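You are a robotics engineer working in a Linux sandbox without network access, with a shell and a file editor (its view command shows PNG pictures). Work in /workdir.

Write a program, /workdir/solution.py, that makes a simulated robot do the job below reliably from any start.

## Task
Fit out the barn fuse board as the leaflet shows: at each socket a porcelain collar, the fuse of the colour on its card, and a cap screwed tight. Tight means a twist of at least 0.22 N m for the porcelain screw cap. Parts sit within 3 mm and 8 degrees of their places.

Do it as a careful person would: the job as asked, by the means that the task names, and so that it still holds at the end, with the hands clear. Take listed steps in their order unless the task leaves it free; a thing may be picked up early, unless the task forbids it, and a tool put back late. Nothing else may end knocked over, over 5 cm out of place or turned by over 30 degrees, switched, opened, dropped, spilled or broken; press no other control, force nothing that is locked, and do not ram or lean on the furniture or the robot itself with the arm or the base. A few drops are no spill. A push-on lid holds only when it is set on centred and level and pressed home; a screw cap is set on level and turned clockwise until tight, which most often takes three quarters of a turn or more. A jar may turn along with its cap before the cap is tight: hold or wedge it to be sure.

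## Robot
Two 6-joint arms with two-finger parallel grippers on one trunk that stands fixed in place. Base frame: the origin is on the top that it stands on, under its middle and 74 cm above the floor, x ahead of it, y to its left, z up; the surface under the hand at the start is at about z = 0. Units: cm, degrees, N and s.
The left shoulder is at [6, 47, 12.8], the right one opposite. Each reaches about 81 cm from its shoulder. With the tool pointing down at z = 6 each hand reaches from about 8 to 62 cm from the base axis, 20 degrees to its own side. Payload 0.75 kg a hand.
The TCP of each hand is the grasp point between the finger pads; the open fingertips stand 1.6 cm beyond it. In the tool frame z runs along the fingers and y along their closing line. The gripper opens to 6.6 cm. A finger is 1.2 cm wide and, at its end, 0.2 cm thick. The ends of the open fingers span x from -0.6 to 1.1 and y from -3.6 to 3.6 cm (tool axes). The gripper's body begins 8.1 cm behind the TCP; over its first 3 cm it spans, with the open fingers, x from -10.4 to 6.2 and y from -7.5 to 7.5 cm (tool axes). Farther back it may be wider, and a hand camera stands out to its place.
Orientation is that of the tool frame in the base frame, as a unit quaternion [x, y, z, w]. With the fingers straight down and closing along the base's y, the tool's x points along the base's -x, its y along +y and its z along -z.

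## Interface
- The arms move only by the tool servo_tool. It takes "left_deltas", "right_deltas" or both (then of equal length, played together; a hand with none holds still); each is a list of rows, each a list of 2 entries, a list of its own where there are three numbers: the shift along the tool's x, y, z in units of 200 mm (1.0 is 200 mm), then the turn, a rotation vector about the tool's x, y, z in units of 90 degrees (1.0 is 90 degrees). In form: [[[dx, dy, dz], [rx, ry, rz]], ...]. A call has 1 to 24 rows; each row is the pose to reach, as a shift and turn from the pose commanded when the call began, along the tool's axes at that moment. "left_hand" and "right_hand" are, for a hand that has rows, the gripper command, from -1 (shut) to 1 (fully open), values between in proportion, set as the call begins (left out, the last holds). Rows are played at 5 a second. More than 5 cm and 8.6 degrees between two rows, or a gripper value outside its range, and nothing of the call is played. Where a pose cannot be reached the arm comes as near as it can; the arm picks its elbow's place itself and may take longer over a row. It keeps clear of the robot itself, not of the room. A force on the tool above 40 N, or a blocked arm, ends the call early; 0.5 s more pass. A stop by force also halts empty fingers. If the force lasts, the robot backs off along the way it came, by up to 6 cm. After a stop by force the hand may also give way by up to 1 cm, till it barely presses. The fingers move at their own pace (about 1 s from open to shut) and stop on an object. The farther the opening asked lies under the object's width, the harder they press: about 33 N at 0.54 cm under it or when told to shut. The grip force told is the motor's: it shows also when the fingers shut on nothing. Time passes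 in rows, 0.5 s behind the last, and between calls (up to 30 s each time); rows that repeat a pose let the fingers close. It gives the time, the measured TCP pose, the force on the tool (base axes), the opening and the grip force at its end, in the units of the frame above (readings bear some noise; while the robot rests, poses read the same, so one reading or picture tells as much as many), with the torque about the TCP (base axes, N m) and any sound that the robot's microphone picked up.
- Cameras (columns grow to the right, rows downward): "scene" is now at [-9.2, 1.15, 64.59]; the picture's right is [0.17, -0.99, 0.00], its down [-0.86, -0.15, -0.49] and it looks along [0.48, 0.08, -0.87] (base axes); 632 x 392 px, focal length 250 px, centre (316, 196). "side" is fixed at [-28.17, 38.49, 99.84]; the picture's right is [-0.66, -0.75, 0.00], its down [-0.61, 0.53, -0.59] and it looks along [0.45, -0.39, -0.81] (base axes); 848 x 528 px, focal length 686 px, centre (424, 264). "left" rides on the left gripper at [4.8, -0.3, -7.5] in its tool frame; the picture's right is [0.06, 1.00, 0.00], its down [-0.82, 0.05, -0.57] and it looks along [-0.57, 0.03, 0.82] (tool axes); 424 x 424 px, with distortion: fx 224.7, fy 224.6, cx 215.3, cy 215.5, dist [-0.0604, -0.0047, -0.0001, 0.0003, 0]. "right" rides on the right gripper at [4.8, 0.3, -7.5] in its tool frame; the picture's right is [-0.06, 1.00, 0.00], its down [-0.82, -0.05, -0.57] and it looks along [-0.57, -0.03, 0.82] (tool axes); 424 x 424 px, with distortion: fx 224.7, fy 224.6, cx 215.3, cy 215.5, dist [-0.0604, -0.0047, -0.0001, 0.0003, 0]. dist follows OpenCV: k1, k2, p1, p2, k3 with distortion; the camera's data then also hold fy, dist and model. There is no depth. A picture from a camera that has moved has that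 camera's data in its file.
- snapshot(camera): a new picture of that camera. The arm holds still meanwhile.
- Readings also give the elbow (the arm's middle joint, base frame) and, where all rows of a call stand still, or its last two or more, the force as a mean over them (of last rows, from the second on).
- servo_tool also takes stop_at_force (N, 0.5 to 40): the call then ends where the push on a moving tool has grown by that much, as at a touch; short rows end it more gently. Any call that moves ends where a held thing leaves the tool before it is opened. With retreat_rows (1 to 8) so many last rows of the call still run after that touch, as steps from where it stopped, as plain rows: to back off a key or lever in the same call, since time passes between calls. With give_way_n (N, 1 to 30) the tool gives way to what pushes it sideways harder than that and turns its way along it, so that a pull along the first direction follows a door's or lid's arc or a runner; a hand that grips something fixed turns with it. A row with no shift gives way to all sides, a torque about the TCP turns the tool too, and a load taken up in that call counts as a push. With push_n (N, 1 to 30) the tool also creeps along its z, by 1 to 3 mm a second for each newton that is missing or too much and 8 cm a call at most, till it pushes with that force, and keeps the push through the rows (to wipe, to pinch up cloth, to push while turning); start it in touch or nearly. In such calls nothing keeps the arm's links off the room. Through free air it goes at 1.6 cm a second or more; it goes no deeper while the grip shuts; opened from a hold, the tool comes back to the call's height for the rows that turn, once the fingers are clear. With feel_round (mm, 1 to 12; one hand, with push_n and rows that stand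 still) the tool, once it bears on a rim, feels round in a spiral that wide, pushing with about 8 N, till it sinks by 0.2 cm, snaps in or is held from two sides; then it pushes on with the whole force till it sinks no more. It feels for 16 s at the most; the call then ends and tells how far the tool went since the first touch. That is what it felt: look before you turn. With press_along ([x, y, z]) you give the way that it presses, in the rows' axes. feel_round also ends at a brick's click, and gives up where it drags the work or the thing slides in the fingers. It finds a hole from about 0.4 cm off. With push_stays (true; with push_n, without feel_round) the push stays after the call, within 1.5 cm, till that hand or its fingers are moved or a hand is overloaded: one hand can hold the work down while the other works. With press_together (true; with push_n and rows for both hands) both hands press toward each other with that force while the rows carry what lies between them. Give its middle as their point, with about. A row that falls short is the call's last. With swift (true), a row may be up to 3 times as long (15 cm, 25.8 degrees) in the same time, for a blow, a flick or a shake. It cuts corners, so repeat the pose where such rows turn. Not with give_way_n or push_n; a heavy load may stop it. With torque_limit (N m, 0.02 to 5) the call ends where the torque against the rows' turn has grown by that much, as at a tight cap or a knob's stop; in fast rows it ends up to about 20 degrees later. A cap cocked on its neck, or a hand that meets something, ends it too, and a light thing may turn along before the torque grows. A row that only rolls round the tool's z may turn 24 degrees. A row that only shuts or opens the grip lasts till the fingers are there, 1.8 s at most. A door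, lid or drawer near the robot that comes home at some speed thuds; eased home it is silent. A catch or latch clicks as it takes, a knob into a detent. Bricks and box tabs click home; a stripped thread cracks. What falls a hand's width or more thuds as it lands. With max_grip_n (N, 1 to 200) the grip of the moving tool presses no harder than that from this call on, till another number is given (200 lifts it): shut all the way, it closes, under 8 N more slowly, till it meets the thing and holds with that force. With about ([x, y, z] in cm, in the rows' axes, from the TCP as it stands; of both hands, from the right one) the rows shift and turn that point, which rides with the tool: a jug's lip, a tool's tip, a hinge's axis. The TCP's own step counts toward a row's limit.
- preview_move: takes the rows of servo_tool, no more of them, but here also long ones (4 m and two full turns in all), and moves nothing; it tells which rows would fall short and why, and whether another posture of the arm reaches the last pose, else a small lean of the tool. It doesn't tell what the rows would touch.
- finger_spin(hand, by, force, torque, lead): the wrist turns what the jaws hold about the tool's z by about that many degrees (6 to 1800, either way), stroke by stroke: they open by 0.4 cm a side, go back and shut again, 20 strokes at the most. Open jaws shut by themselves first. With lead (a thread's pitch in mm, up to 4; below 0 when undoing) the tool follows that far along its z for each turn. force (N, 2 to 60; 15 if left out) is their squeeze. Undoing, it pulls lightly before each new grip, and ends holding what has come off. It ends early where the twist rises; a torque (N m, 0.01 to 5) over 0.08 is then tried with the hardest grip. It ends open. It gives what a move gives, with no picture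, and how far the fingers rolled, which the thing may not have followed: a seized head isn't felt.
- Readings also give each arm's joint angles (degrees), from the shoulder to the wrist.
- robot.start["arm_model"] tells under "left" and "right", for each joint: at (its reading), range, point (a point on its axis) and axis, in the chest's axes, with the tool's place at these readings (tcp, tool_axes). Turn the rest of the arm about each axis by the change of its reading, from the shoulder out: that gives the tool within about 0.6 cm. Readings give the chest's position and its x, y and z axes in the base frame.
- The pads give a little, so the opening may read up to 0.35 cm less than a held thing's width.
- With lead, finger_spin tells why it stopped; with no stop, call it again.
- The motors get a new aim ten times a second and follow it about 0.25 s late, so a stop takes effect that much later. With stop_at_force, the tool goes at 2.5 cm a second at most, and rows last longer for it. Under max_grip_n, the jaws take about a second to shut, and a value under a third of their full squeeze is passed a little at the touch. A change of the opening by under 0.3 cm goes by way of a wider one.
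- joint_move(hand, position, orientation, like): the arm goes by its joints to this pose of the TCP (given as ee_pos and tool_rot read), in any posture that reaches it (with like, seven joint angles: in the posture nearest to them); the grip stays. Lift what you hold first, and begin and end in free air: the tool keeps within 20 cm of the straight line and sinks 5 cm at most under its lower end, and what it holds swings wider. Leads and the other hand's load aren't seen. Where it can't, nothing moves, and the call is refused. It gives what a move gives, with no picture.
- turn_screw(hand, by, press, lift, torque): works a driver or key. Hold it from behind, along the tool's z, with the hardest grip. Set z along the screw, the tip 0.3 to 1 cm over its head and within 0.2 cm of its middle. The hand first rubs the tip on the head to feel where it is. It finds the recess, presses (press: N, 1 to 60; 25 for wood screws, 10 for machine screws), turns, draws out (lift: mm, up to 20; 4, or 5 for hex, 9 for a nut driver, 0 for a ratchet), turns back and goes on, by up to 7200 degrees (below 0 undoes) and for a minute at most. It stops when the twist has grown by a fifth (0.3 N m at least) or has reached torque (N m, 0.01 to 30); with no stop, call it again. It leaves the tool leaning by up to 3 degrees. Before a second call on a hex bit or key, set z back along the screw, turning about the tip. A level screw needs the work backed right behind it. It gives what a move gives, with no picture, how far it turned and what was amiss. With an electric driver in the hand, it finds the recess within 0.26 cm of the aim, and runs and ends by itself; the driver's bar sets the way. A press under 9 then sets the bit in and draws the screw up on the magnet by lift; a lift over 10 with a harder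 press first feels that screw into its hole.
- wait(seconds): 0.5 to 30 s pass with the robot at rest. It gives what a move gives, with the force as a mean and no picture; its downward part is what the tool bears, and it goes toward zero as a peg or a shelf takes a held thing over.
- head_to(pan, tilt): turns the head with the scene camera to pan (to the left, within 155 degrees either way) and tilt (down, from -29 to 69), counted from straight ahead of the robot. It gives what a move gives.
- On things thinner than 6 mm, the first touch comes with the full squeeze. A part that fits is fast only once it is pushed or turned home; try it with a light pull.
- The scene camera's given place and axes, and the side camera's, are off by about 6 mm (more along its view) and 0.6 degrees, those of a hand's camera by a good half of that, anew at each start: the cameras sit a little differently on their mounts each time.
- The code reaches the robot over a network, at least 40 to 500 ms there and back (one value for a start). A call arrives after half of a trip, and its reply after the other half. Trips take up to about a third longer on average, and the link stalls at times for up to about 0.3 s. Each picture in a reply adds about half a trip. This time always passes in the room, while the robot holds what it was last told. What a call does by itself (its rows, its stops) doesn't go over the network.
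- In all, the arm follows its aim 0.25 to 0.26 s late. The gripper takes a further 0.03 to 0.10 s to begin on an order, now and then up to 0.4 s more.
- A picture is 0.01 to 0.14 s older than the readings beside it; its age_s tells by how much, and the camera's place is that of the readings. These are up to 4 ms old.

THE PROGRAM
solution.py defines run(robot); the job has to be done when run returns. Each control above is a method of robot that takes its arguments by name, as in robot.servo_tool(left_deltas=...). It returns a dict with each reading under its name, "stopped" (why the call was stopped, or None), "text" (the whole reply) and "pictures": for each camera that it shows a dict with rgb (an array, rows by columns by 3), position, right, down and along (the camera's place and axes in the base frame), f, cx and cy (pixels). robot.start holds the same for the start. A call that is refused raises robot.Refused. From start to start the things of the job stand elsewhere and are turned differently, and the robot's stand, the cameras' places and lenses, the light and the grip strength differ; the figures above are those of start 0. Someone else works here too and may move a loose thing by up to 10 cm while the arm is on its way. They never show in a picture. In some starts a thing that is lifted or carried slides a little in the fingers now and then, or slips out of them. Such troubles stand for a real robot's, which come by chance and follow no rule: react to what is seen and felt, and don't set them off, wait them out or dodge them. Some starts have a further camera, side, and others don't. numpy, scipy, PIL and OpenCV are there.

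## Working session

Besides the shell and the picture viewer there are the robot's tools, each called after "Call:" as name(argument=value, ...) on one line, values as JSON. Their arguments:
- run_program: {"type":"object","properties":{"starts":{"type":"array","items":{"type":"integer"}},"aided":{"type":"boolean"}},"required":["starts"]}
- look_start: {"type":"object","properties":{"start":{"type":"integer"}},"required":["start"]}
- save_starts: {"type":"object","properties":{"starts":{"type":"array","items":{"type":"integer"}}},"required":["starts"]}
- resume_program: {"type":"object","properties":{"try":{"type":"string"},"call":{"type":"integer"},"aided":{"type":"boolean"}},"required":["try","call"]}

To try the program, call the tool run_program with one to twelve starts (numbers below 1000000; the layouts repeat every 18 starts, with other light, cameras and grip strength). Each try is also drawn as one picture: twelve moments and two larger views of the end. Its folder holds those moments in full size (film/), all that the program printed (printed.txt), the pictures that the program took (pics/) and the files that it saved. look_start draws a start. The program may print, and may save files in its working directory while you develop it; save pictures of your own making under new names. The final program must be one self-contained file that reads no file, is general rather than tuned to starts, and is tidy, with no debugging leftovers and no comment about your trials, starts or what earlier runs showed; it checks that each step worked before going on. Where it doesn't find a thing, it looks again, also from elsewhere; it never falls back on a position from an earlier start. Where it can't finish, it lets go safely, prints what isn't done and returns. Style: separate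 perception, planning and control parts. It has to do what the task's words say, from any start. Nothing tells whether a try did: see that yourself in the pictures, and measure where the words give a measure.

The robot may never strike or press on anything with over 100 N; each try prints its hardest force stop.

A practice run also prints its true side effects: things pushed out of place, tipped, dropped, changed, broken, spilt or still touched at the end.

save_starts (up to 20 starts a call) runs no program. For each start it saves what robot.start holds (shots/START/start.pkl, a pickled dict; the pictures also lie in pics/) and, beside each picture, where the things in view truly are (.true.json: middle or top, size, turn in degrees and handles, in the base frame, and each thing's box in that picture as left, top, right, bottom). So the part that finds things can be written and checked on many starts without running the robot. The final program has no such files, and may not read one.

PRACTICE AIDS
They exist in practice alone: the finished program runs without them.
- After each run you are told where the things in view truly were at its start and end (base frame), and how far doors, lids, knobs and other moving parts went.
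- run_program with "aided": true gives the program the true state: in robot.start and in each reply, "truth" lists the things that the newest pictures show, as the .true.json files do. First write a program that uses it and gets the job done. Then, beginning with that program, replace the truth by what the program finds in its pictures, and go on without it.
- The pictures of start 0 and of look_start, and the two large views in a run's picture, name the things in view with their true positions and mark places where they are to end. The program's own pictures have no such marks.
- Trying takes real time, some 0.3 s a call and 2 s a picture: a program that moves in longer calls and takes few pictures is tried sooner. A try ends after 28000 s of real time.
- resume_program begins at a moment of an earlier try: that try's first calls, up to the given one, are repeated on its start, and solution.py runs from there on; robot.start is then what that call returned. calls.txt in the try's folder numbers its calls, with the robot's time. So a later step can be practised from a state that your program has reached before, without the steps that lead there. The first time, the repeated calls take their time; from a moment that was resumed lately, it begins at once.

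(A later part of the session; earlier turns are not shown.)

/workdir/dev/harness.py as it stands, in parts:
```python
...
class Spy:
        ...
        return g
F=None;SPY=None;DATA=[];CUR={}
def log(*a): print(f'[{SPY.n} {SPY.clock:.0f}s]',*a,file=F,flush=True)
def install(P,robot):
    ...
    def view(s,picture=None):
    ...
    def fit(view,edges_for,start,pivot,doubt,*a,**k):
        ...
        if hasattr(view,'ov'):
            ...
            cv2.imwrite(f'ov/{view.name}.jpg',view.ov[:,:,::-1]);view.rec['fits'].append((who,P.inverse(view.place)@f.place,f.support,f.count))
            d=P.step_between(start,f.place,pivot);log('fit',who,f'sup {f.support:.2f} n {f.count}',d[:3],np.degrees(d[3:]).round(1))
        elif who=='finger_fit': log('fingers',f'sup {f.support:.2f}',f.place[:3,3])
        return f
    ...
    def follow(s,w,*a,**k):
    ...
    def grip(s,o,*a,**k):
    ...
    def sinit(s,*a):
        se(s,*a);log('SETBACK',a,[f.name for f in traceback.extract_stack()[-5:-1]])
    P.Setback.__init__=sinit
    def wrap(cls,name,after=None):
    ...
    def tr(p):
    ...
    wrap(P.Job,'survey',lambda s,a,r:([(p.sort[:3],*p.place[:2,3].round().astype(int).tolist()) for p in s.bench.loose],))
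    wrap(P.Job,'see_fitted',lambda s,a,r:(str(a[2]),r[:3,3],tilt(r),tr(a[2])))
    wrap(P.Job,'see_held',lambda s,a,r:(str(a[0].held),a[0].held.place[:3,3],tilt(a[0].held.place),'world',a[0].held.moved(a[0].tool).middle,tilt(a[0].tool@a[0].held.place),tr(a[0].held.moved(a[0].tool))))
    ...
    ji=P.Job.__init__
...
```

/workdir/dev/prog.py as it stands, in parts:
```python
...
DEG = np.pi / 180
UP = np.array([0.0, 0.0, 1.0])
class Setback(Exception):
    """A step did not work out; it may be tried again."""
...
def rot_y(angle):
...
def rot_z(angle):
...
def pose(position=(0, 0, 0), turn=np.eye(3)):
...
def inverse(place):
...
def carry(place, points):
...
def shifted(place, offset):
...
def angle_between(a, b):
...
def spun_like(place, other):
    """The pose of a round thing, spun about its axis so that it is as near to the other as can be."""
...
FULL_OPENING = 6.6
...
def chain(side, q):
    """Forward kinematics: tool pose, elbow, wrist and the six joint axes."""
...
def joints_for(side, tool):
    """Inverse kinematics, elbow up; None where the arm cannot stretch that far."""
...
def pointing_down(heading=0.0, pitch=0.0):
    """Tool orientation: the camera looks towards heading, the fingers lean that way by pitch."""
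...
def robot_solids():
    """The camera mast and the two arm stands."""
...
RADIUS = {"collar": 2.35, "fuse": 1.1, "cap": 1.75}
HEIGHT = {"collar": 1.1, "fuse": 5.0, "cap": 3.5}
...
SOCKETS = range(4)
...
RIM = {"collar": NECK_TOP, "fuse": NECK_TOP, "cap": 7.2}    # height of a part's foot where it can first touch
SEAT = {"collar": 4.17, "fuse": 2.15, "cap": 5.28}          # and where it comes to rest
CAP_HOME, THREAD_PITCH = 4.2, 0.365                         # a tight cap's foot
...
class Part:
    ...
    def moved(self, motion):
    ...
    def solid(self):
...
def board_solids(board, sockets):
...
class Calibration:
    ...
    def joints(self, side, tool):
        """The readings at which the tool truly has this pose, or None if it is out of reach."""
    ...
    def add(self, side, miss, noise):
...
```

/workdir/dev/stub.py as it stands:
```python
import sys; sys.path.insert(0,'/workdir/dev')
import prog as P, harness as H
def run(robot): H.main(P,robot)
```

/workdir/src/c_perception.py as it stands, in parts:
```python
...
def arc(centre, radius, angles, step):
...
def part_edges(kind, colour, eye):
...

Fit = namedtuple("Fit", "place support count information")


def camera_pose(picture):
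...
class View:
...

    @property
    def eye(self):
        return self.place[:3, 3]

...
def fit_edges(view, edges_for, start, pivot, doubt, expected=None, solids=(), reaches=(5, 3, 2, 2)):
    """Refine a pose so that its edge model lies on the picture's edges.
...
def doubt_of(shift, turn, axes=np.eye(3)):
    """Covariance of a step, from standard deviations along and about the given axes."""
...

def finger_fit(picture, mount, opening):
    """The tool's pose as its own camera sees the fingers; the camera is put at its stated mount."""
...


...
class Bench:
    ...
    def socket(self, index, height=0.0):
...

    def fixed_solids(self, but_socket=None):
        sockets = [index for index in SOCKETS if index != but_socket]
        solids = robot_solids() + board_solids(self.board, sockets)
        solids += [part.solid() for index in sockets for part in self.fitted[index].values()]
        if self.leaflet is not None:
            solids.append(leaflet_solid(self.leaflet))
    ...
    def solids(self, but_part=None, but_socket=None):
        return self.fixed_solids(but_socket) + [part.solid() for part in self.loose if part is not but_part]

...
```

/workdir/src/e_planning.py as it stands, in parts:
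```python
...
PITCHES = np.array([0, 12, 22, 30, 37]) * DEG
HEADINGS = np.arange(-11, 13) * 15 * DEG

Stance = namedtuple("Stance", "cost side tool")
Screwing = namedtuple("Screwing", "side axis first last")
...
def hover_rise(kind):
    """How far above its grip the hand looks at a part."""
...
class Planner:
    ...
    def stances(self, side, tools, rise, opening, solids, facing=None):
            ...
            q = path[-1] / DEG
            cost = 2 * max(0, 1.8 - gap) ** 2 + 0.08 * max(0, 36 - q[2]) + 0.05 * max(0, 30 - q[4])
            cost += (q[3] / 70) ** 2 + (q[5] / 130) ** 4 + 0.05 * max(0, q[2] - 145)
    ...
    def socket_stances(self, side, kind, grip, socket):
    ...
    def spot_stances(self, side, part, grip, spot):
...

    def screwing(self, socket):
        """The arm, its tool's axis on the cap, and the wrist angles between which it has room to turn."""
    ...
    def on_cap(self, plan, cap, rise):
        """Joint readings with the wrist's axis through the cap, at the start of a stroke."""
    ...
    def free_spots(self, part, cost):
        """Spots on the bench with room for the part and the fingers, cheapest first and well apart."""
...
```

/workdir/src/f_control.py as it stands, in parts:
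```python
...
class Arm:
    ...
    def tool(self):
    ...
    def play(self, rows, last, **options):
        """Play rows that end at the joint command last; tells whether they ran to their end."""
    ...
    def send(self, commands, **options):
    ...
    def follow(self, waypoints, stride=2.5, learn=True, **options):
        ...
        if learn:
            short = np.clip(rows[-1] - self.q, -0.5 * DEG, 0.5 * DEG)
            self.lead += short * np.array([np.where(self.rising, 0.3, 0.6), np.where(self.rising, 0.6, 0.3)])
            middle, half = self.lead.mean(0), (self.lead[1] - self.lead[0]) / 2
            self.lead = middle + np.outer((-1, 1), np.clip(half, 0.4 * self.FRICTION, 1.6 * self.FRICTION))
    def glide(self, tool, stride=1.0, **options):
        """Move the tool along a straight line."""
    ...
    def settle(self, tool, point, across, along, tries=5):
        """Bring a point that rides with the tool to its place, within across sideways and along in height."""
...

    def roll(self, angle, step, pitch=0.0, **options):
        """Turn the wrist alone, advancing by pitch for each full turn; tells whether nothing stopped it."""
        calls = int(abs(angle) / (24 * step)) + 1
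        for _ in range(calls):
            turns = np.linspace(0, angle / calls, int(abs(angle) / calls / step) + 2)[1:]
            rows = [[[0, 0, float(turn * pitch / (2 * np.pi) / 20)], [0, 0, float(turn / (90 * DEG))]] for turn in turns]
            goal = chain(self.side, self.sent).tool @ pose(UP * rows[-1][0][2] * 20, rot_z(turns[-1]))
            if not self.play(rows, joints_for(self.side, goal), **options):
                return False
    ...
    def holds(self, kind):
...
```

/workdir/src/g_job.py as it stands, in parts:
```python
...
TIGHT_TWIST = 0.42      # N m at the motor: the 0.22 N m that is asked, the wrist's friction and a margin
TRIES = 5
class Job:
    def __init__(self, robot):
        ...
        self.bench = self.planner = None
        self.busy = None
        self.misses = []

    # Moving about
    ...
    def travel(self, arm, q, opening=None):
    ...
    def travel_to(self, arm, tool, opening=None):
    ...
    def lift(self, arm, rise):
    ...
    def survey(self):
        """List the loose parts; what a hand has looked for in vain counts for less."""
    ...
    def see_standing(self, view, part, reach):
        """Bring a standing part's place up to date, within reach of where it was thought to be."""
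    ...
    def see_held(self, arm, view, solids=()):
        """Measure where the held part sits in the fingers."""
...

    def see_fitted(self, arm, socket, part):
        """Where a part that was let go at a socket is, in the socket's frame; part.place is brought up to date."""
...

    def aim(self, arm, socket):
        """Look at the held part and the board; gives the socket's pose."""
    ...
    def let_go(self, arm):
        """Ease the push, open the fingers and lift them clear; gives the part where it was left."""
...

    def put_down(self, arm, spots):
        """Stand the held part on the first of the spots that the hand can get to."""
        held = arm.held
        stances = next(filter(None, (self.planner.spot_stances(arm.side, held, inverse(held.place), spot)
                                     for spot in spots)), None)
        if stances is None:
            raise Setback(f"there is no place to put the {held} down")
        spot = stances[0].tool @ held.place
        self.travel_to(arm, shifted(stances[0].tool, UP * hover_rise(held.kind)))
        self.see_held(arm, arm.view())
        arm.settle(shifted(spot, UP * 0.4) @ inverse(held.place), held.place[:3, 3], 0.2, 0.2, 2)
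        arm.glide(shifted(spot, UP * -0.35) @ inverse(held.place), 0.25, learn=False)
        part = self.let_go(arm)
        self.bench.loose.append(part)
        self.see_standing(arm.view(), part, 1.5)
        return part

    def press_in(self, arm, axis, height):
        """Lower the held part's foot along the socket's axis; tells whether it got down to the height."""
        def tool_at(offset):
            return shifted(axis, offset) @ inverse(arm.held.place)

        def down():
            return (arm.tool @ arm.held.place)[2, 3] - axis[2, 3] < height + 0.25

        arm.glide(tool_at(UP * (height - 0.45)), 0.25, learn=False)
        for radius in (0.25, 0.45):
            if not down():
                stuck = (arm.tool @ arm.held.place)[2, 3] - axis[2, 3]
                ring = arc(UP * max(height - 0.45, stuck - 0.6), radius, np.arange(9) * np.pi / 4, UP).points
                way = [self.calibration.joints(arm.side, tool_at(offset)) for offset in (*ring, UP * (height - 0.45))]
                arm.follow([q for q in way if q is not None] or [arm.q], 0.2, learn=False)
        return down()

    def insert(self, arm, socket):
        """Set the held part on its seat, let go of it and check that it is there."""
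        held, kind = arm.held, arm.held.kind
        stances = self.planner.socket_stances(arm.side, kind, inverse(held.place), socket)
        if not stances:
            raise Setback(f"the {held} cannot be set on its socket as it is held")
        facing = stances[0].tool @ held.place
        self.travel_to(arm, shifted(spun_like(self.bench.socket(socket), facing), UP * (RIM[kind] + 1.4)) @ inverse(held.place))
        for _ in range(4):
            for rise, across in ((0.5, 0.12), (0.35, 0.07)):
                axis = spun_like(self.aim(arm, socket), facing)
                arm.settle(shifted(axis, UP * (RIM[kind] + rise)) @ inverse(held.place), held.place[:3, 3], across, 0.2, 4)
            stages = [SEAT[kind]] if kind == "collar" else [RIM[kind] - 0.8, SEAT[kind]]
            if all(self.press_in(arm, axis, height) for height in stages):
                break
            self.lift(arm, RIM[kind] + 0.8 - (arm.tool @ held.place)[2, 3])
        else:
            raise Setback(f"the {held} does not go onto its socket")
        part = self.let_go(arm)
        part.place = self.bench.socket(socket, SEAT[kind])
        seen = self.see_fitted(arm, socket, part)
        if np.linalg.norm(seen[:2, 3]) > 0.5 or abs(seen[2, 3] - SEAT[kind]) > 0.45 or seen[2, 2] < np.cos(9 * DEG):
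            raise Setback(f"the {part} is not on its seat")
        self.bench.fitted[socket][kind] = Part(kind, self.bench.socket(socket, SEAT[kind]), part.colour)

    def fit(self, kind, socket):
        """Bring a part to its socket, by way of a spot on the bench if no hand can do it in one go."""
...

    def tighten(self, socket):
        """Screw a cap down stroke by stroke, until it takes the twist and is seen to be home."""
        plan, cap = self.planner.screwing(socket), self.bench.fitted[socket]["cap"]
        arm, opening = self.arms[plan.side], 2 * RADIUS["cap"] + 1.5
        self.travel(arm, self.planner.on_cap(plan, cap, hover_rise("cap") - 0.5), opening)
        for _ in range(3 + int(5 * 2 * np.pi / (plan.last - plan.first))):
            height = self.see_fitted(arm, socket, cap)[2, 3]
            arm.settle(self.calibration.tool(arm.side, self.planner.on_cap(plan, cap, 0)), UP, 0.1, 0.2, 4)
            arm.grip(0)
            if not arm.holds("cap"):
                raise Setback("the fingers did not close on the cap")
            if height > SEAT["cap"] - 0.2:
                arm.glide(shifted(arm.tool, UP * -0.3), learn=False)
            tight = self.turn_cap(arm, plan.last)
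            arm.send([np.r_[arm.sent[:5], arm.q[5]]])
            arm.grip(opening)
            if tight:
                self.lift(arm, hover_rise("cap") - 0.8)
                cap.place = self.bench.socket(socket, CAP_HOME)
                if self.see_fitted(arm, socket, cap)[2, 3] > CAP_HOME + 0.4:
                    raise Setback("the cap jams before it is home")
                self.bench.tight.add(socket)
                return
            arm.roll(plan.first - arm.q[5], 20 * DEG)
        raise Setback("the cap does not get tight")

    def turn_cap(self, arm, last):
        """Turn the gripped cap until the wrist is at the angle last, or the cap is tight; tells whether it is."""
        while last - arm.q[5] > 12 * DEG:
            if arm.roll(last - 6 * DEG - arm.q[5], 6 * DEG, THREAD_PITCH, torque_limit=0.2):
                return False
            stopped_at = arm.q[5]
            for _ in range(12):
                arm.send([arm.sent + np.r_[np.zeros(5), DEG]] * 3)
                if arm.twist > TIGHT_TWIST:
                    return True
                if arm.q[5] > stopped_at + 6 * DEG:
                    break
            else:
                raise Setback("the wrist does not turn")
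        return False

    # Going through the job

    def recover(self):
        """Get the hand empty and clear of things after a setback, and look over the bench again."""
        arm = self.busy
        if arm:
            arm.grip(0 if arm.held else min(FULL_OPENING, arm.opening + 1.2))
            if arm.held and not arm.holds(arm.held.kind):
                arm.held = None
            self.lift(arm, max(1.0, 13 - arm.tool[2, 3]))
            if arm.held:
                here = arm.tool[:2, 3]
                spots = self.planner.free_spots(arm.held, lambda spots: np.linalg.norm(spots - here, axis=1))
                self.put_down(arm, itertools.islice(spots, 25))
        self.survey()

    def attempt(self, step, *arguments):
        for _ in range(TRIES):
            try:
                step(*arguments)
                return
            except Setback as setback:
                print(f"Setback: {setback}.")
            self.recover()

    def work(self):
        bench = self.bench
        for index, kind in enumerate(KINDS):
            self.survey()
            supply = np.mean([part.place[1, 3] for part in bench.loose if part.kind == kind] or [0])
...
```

```bash
cd /workdir; grep -E "ROLL|TURN_CAP|REPLY" runs/012_start13/log.txt | cut -c1-210 | sed -n '1,34p'; grep -hE "TURN_CAP True" runs/012_*/log.txt
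```

```text
[273 479s] ROLL True 159 [30.46 16.12  8.61] [0.7, 0.9, 13.4] 0.04
[273 479s] TURN_CAP False 158.6 0.04
[276 486s] ROLL True -165 [30.34 16.18  8.13] [0.3, -0.5, 1.5] -0.03
[293 530s] ROLL True 159 [30.48 16.11  8.12] [-3.4, 4.8, 10.1] -0.01
[293 530s] TURN_CAP False 158.6 -0.01
[296 537s] ROLL True -165 [30.37 16.13  7.5 ] [-1.7, 2.9, 0.6] 0.01
[313 580s] ROLL True 159 [30.56 16.02  7.9 ] [4.2, -3.6, -5.7] 0.04
[313 580s] TURN_CAP False 158.7 0.04
[316 588s] ROLL True -165 [30.22 15.88  7.92] [2.3, -2.8, -0.5] -0.04
[373 712s] ROLL True 159 [30.57  8.68  8.33] [0.8, -0.2, 11.0] 0.03
[373 712s] TURN_CAP False 158.7 0.03
[376 719s] ROLL True -165 [30.51  8.66  7.85] [0.5, -0.3, 1.0] 0.0
[391 759s] ROLL True 159 [30.53  8.76  8.2 ] [-0.7, -1.4, 11.2] 0.03
[391 759s] TURN_CAP False 159.1 0.03
[394 766s] ROLL True -165 [30.59  8.76  7.7 ] [-0.1, 1.2, 0.4] 0.03
[411 809s] ROLL True 158 [30.66  8.66  7.83] [-5.3, 5.6, -3.7] 0.03
[411 809s] TURN_CAP False 158.3 0.03
[414 816s] ROLL True -165 [30.69  8.44  8.08] [2.7, -3.7, -0.3] 0.01
[430 853s] REPLY servo_tool stopped in row 10 (left hand): the torque grew by the amount asked; the commanded pose is now the measured one ["left joints allow a turn about the tool's z of: [180.0, -160.0]", 'st
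[430 853s] ROLL False -9 [30.44  8.84  7.72] [-1.7, 3.0, -0.1] -0.15
[442 870s] REPLY servo_tool stopped in row 9 (left hand): the torque grew by the amount asked; the commanded pose is now the measured one ["left joints allow a turn about the tool's z of: [130.0, -220.0]", 'sto
[442 870s] ROLL False 45 [30.77  9.74  7.67] [-1.1, 2.7, -1.0] -0.06
[446 875s] TURN_CAP True 44.9 0.52
[487 952s] ROLL True 158 [30.58  1.3   8.41] [-2.2, 3.8, 6.6] 0.02
[487 952s] TURN_CAP False 158.3 0.02
[490 959s] ROLL True -165 [30.55  1.39  7.94] [-2.1, 3.5, 0.3] 0.01
[563 1131s] ROLL True 159 [30.4  -5.95  8.54] [-0.3, -1.9, 9.4] 0.01
[563 1131s] TURN_CAP False 158.9 0.01
[566 1137s] ROLL True -165 [30.36 -5.93  8.03] [-1.4, -1.7, 0.7] 0.01
[595 1221s] ROLL True 159 [30.4  -5.94  8.33] [-1.6, -3.6, 5.9] -0.01
[595 1221s] TURN_CAP False 158.6 -0.01
[598 1227s] ROLL True -165 [30.37 -5.97  7.84] [0.0, -1.7, 0.2] -0.03
[616 1279s] ROLL True 158 [30.35 -6.08  7.83] [0.4, 2.4, -2.0] 0.09
[616 1279s] TURN_CAP False 158.2 0.09
[935 2153s] TURN_CAP True 51.6 0.47
[446 875s] TURN_CAP True 44.9 0.52
[642 1339s] TURN_CAP True -21.6 0.45
[354 701s] TURN_CAP True -28.6 0.46
[547 1151s] TURN_CAP True -28.0 0.51
[643 1371s] TURN_CAP True -34.5 0.45
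```

```bash
cd /workdir; sed -n '/^\[414 /,/^\[452 /p' runs/012_start13/log.txt | cut -c1-230; sed -n '428,448p' runs/012_start13/calls.txt | cut -c1-250
```

```text
[414 816s] ROLL True -165 [30.69  8.44  8.08] [2.7, -3.7, -0.3] 0.01
[415 816s] fit fit_part sup 0.00 n 0 [-0.11  0.25 -1.3 ] [-0.1  2.5 -0.3]
[415 816s] fit fit_part sup 0.00 n 0 [0. 0. 0.] [0. 0. 0.]
[415 816s] SETBACK ('the cap is not seen at its socket',) ['g', 'tighten', 'g', 'see_fitted']
[415 816s] PRINT Setback: the cap is not seen at its socket.
[415 816s] STEP recover
[416 818s] grip 6.21 -> 6.21 0.0
[417 820s]   move l 4.91 to [30.7  8.4 13. ] err [-0.02 -0.01 -0.46] dq [ 0.   -2.56 -5.7   0.    8.26 -0.01] eq [-0.02  0.61 -0.06 -0.02  0.09  0.1 ]
[417 820s] STEP survey
[418 826s]   move l 39.63 to [27.5 46.8 21.8] err [ 0.03 -0.29  0.28] dq [ 57.65 -49.33  37.95  -0.72  10.21 164.84] eq [-0.31 -0.56 -0.13 -0.49 -0.22 -0.41]
[420 827s] SURVEY [('cap', 13, -26), ('cap', 28, -26)]
[420 827s] STEP tighten 1
[422 838s]   move l 39.55 to [30.4  8.7 11.1] err [ 0.07 -0.16  0.29] dq [ -57.53   50.06  -35.26    1.29  -12.46 -164.59] eq [-0.06  0.06 -0.67  0.06  0.4   0.04]
[423 838s] fit fit_part sup 0.90 n 47 [-0.01 -0.02 -0.23] [1.  1.5 0. ]
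[423 838s] SEE_FITTED cap [-0.09 -0.03  4.47] [-0.2 -1.4] ([30.0, 8.7, 6.1], 0)
[424 840s]   move l 3.46 to [30.4  8.6  7.9] err [0.2  0.03 0.08] dq [ 0.25  2.02  3.7  -0.07 -5.48  0.22] eq [ 0.18 -0.17  0.11  0.11 -0.35  0.25]
[425 841s]   move l 0.22 to [30.4  8.6  7.9] err [ 0.15  0.13 -0.01] dq [-0.18  0.17 -0.11 -0.11  0.35 -0.25] eq [ 0.16  0.25 -0.38  0.19  0.59  0.18]
[426 842s]   move l 0.19 to [30.4  8.6  7.9] err [ 0.12  0.04 -0.28] dq [-0.16 -0.25  0.38 -0.19 -0.59 -0.18] eq [ 0.18  0.24  0.17 -0.07 -0.42  0.27]
[427 843s]   move l 0.30 to [30.4  8.6  7.9] err [ 0.04  0.13 -0.23] dq [-0.18 -0.24 -0.17  0.07  0.42 -0.27] eq [ 0.14  0.2   0.14 -0.02  0.01  0.2 ]
[428 846s] grip 0 -> 3.53 22.6
[430 853s] REPLY servo_tool stopped in row 10 (left hand): the torque grew by the amount asked; the commanded pose is now the measured one ["left joints allow a turn about the tool's z of: [180.0, -160.0]", 'stopped in row 10 (lef
[430 853s] ROLL False -9 [30.44  8.84  7.72] [-1.7, 3.0, -0.1] -0.15
[442 870s] REPLY servo_tool stopped in row 9 (left hand): the torque grew by the amount asked; the commanded pose is now the measured one ["left joints allow a turn about the tool's z of: [130.0, -220.0]", 'stopped in row 9 (left 
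[442 870s] ROLL False 45 [30.77  9.74  7.67] [-1.1, 2.7, -1.0] -0.06
[446 875s] TURN_CAP True 44.9 0.52
[448 878s] grip 5.0 -> 5.03 0.0
[449 879s]   move l 2.65 to [30.8  9.8 10.3] err [-0.17  0.07  0.05] dq [-0.   -1.6  -2.77 -0.    4.38  0.02] eq [-0.13 -0.56  0.78  0.01 -0.59 -0.82]
[450 879s] fit fit_part sup 0.95 n 57 [-0.06 -0.03  0.02] [-0.6  0.5  0. ]
[450 879s] SEE_FITTED cap [-0.08 -0.05  4.22] [0.5 0.6] ([30.0, 8.7, 5.9], 0)
[450 879s] STEP fit cap 2
[450 879s] PICK_FOR_SOCKET cap ('right', np.float64(0.1), 0)
[450 879s] PICK_FOR_SOCKET cap ('right', np.float64(0.1), 0)
[450 879s] STEP pick ('cap', array([ 28. , -26. ,   0.1]))
[450 879s] PICK_FOR_SOCKET cap ('right', np.float64(0.1), 0)
[451 885s]   move l 39.02 to [27.5 46.8 21.8] err [-0.57 -0.06 -0.1 ] dq [ 57.07 -49.53  33.94  -1.    12.54 -43.59] eq [ 1.11 -1.5   1.26 -1.32 -0.29  0.73]
[452 889s]   move r 25.04 to [ 28. -26.   7.] err [-0.28 -0.4  -0.04] dq [ 45.63  29.48   3.45  -4.92 -31.16  -2.23] eq [ 0.15 -1.1   1.4  -0.6  -0.83  1.14]
428 845.5 s servo_tool
429 850.3 s servo_tool
430 853.2 s servo_tool
431 854.3 s servo_tool
432 855.5 s servo_tool
433 856.7 s servo_tool
434 857.9 s servo_tool
435 859.1 s servo_tool
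436 860.3 s servo_tool
437 861.5 s servo_tool
438 862.6 s servo_tool
439 863.8 s servo_tool
440 865.0 s servo_tool
441 866.2 s servo_tool
442 870.5 s servo_tool
443 871.7 s servo_tool
444 872.8 s servo_tool
445 874.0 s servo_tool
446 875.2 s servo_tool
447 876.0 s servo_tool
448 877.8 s servo_tool
```

```bash
cd /workdir; python - <<'E'
import re
def sub(path,a,b,count=1):
    s=open(path).read(); assert s.count(a)>=1,(path,a); open(path,'w').write(s.replace(a,b,count))
C='src/c_perception.py';G='src/g_job.py';F='src/f_control.py';PL='src/e_planning.py'
sub(C,'''    def fixed_solids(self, but_socket=None):
        sockets = [index for index in SOCKETS if index != but_socket]
        solids = robot_solids() + board_solids(self.board, sockets)
        solids += [part.solid() for index in sockets for part in self.fitted[index].values()]
''','''    def fixed_solids(self, but_part=None, but_socket=None):
        sockets = [index for index in SOCKETS if index != but_socket]
        solids = robot_solids() + board_solids(self.board, sockets)
        solids += [part.solid() for index in sockets for part in self.fitted[index].values() if part is not but_part]
''')
sub(C,'''        return self.fixed_solids(but_socket) + [part.solid() for part in self.loose if part is not but_part]''',
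'''        return self.fixed_solids(but_part, but_socket) + [part.solid() for part in self.loose if part is not but_part]''')
sub(C,'''def finger_fit(''','''def fit_on_socket(view, part, socket, heights, solids):
    """The pose of a part that sits on the socket's axis at about one of the heights, or None."""
    fits = [fit_edges(view, lambda eye: part_edges(part.kind, part.colour, eye), socket @ pose(UP * height),
                      carry(socket, UP * (height + 0.8 * HEIGHT[part.kind])), doubt_of((0.12, 0.12, 0.15), DEG),
                      solids=solids, reaches=(4, 3, 2, 2)) for height in heights]
    fit = max(fits, key=lambda fit: fit.support)
    return fit.place if fit.support > FITTED_SUPPORT[part.kind] and fit.count >= 22 else None


def finger_fit(''')
sub(C,'''Fit = namedtuple("Fit", "place support count information")
''','''Fit = namedtuple("Fit", "place support count information")
FITTED_SUPPORT = {"collar": 0.62, "fuse": 0.52, "cap": 0.65}    # from which a part counts as seen on its socket
''')
# planning: margin of reach, lean
sub(PL,'0.08 * max(0, 36 - q[2])','0.2 * max(0, 38 - q[2])')
sub(PL,'''HEADINGS = np.arange(-11, 13) * 15 * DEG
''','''HEADINGS = np.arange(-11, 13) * 15 * DEG
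LEANS = [pose(turn=rot_y(lean * DEG)) for lean in (0, 1.5, -1.5, 3, -3, 4.5, -4.5)]    # of a part on its way in
''')
sub(PL,'''    def screwing(self, socket):''','''    def facing(self, side, held, socket):
        """The upright orientation in which the held part is best brought to the socket, or None."""
        for lean in LEANS:
            for stance in self.socket_stances(side, held.kind, lean @ inverse(held.place), socket):
                return stance.tool @ held.place @ inverse(lean)
        return None

    def tool_for(self, side, held, place):
        """The tool's pose that puts the held part at the place, leaning it if the arm falls short."""
        tools = [place @ lean @ inverse(held.place) for lean in LEANS]
        return next((tool for tool in tools if self.calibration.joints(side, tool) is not None), tools[0])

    def screwing(self, socket):''')
# control
sub(F,'''            short = np.clip(rows[-1] - self.q, -0.5 * DEG, 0.5 * DEG)
            self.lead += short * np.array([np.where(self.rising, 0.3, 0.6), np.where(self.rising, 0.6, 0.3)])
''','''            short = rows[-1] - self.q
            usual = np.clip(short, -0.6 * DEG, 0.6 * DEG)
            self.lead += usual * np.array([np.where(self.rising, 0.3, 0.6), np.where(self.rising, 0.6, 0.3)])
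            self.lead += np.clip(short - usual, -3 * DEG, 3 * DEG) * 0.7
''')
s=open(F).read()
a=s.index('    def roll(');b=s.index('    @property\n    def twist')
s=s[:a]+'''    def roll(self, angle, step, pitch=0.0, **options):
        """Turn the wrist alone, advancing by pitch for each full turn; tells whether nothing stopped it."""
        turns = np.linspace(0, angle, min(24, int(abs(angle) / step) + 1) + 1)[1:]
        rows = [[[0, 0, float(turn * pitch / (2 * np.pi) / 20)], [0, 0, float(turn / (90 * DEG))]] for turn in turns]
        goal = chain(self.side, self.sent).tool @ pose(UP * angle * pitch / (2 * np.pi), rot_z(angle))
        return self.play(rows, joints_for(self.side, goal), **options)

'''+s[b:]
open(F,'w').write(s)

s=open(G).read()
a=s.index('    def see_fitted(');b=s.index('    def aim(')
s=s[:a]+'''    def views_of(self, arm, point):
        """Views of a point: from where the hand is, and then from other sides."""
        yield arm.view()
        tools = [pose(point + UP * 5.5, pointing_down(heading, pitch)) for heading in HEADINGS for pitch in PITCHES[:3]]
        used = [arm.tool]
        for stance in self.planner.stances(arm.side, tools, 0.5, arm.opening, self.bench.solids()):
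            if len(used) < 3 and all(angle_between(stance.tool[:3, 1], tool[:3, 1]) > 40 * DEG for tool in used):
                used.append(stance.tool)
                self.travel_to(arm, stance.tool)
                yield arm.view()

    def see_fitted(self, view, part, socket):
        """Whether the part is seen on the socket; if so, its place is brought up to date."""
        heights = np.linspace(CAP_HOME, SEAT["cap"], 5) if part.kind == "cap" else [SEAT[part.kind]]
        place = fit_on_socket(view, part, self.bench.socket(socket), heights, self.bench.solids(but_part=part))
        if place is not None:
            part.place = place
        return place is not None

    def confirm_fitted(self, arm, part, socket):
        top = carry(self.bench.socket(socket), UP * (SEAT[part.kind] + HEIGHT[part.kind]))
        if not any(self.see_fitted(view, part, socket) for view in self.views_of(arm, top)):
            raise Setback(f"the {part} is not seen on its seat")

'''+s[b:]
a=s.index('    def press_in(');b=s.index('    def fit(self')
s=s[:a]+'''    def press_in(self, arm, axis, height):
        """Lower the held part's foot along the socket's axis; tells whether it got down to the height."""
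        def tool_at(offset):
            return self.planner.tool_for(arm.side, arm.held, shifted(axis, offset))

        def foot():
            return (arm.tool @ arm.held.place)[2, 3] - axis[2, 3]

        arm.glide(tool_at(UP * (height - 0.45)), 0.25, learn=False)
        for radius in (0.25, 0.45):
            if foot() > height + 0.25:
                ring = arc(UP * max(height - 0.45, foot() - 0.6), radius, np.arange(9) * np.pi / 4, UP).points
                way = [self.calibration.joints(arm.side, tool_at(offset)) for offset in (*ring, UP * (height - 0.45))]
                arm.follow([q for q in way if q is not None] or [arm.q], 0.2, learn=False)
        return foot() < height + 0.25

    def insert(self, arm, socket):
        """Set the held part on its seat, let go of it and check that it is there."""
        held, kind = arm.held, arm.held.kind
        facing = self.planner.facing(arm.side, held, socket)
        if facing is None:
            raise Setback(f"the {held} cannot be set on its socket as it is held")

        def over(axis, rise):
            return self.planner.tool_for(arm.side, held, shifted(spun_like(axis, facing), UP * (RIM[kind] + rise)))

        self.travel_to(arm, over(self.bench.socket(socket), 1.4))
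        for _ in range(3):
            for rise, across in ((0.5, 0.12), (0.35, 0.07)):
                axis = spun_like(self.aim(arm, socket), facing)
                arm.settle(over(axis, rise), held.place[:3, 3], across, 0.2, 4)
            stages = [SEAT[kind]] if kind == "collar" else [RIM[kind] - 0.8, SEAT[kind]]
            if all(self.press_in(arm, axis, height) for height in stages):
                self.see_fitted(arm.view(), held.moved(arm.tool), socket)
                break
            self.lift(arm, RIM[kind] + 0.8 - (arm.tool @ held.place)[2, 3])
        else:
            raise Setback(f"the {held} does not go onto its socket")
        part = self.let_go(arm)
        self.confirm_fitted(arm, part, socket)
        self.bench.fitted[socket][kind] = part

'''+s[b:]
a=s.index('    def tighten(');b=s.index('    # Going through the job')
s=s[:a]+'''    def tighten(self, socket):
        """Screw a cap down stroke by stroke, until it takes the twist and is seen to be home."""
        plan, cap = self.planner.screwing(socket), self.bench.fitted[socket]["cap"]
        arm, opening = self.arms[plan.side], 2 * RADIUS["cap"] + 1.5
        self.travel(arm, self.planner.on_cap(plan, cap, hover_rise("cap") - 0.5), opening)
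        for _ in range(3 + int(5 * 2 * np.pi / (plan.last - plan.first))):
            seen = self.see_fitted(arm.view(), cap, socket)
            to_go = cap.place[2, 3] - CAP_HOME
            arm.settle(self.calibration.tool(arm.side, self.planner.on_cap(plan, cap, 0)), UP, 0.1, 0.2, 4)
            arm.grip(0)
            if not arm.holds("cap"):
                raise Setback("the fingers did not close on the cap")
            if cap.place[2, 3] > SEAT["cap"] - 0.2:
                arm.glide(shifted(arm.tool, UP * -0.3), learn=False)
            tight = self.turn_cap(arm, plan.last, seen * (to_go - 0.2) / THREAD_PITCH * 2 * np.pi)
            arm.grip(opening)
            arm.sent[5] = arm.q[5]
            if tight:
                self.lift(arm, hover_rise("cap") - 0.8)
                self.confirm_fitted(arm, cap, socket)
                if cap.place[2, 3] > CAP_HOME + 0.4:
                    raise Setback("the cap jams before it is home")
                self.bench.tight.add(socket)
                return
            arm.roll(plan.first - arm.q[5], 20 * DEG)
        raise Setback("the cap does not get tight")

    def turn_cap(self, arm, last, free):
        """Turn the gripped cap until the wrist is at the angle last, or the cap is tight; tells whether it is.

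        The thread is known to run on for the angle free; beyond that the cap is turned slowly.
        """
        brisk_until = min(last - 6 * DEG, arm.q[5] + free)
        while last - arm.q[5] > 10 * DEG:
            step, until = (6 * DEG, brisk_until) if brisk_until - arm.q[5] > 10 * DEG else (2 * DEG, last - 6 * DEG)
            ran = arm.roll(min(24 * step, until - arm.q[5]), step, THREAD_PITCH, torque_limit=0.2)
            if (not ran or arm.twist > 0.2) and self.takes_twist(arm):
                return True
        return False

    def takes_twist(self, arm):
        """Turn on by single degrees; tells whether the twist builds up before the cap gives way."""
        began = arm.q[5]
        for _ in range(16):
            if arm.twist > TIGHT_TWIST:
                return True
            if arm.q[5] > began + 8 * DEG:
                return False
            arm.send([arm.sent + np.r_[np.zeros(5), DEG]] * 3)
        raise Setback("the wrist does not turn")

'''+s[b:]
a=s.index('    def put_down(');b=s.index('    def press_in(')
s=s[:a]+'''    def put_down(self, arm, spots):
        """Stand the held part on the first of the spots that the hand can get to."""
        held = arm.held
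        stances = next(filter(None, (self.planner.spot_stances(arm.side, held, inverse(held.place), spot)
                                     for spot in spots)), None)
        if stances is None:
            raise Setback(f"there is no place to put the {held} down")
        spot = stances[0].tool @ held.place
        self.travel_to(arm, shifted(stances[0].tool, UP * hover_rise(held.kind)))
        self.see_held(arm, arm.view())
        for height in (0.6, 0.12):
            arm.settle(self.planner.tool_for(arm.side, held, shifted(spot, UP * height)), held.place[:3, 3], 0.4, 0.1, 4)
        part = self.let_go(arm)
        self.bench.loose.append(part)
        self.see_standing(arm.view(), part, 1.5)
        return part

'''+s[b:]
a=s.index('    def recover(');b=s.index('    def work(')
s=s[:a]+'''    def recover(self):
        """Get the hand empty and clear of things after a setback, and look over the bench again."""
        arm = self.busy
        if arm:
            arm.grip(0 if arm.held else min(FULL_OPENING, arm.opening + 1.2))
            if arm.held and not arm.holds(arm.held.kind):
                arm.held = None
            self.lift(arm, max(1.0, 13 - arm.tool[2, 3]))
            if arm.held:
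                here = arm.tool[:2, 3]
                spots = self.planner.free_spots(arm.held, lambda spots: np.linalg.norm(spots - here, axis=1))
                self.put_down(arm, itertools.islice(spots, 25))
        self.survey()

    def attempt(self, step, *arguments):
        for _ in range(TRIES):
            try:
                if self.upset:
                    self.recover()
                self.upset = False
                step(*arguments)
                return
            except Setback as setback:
                print(f"Setback: {setback}.")
                self.upset = True

'''+s[b:]
s=s.replace("        self.busy = None\n        self.misses = []","        self.busy = None\n        self.upset = False\n        self.misses = []")
open(G,'w').write(s)

H='dev/harness.py'
sub(H,"""    wrap(P.Job,'see_fitted',lambda s,a,r:(str(a[2]),r[:3,3],tilt(r),tr(a[2])))""","""    wrap(P.Job,'see_fitted',lambda s,a,r:(r,str(a[1]),(P.inverse(s.bench.socket(a[2]))@a[1].place)[:3,3],tilt(a[1].place),tr(a[1])))""")
sub(H,"""        se(s,*a);log('SETBACK',a,[f.name for f in traceback.extract_stack()[-5:-1]])
""","""        se(s,*a);log('SETBACK',a,[f.name for f in traceback.extract_stack()[-5:-1]]);CUR['sb']=CUR.get('sb',0)+1
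        if CUR['sb']>MAXSB: raise RuntimeError('too many setbacks')
""")
sub(H,"F=None;SPY","MAXSB=4;F=None;SPY")
sub(H,"log('fit',who,","log('fit',who if who!='<listcomp>' else 'on_socket',")
E
grep -n "but_socket" src/*.py | head -20; python dev/build.py && cp dev/stub.py solution.py && python -c "
import sys;sys.path.insert(0,'dev');import prog,harness"
```

```text
src/c_perception.py:394:    def fixed_solids(self, but_part=None, but_socket=None):
src/c_perception.py:395:        sockets = [index for index in SOCKETS if index != but_socket]
src/c_perception.py:404:    def solids(self, but_part=None, but_socket=None):
src/c_perception.py:405:        return self.fixed_solids(but_part, but_socket) + [part.solid() for part in self.loose if part is not but_part]
src/e_planning.py:79:        return self.stances(side, tools, rise, 2 * RADIUS[kind] + 1.2, self.bench.solids(but_socket=socket),
src/e_planning.py:119:        cap, solids = self.bench.socket(socket, SEAT["cap"]), self.bench.solids(but_socket=socket)
```

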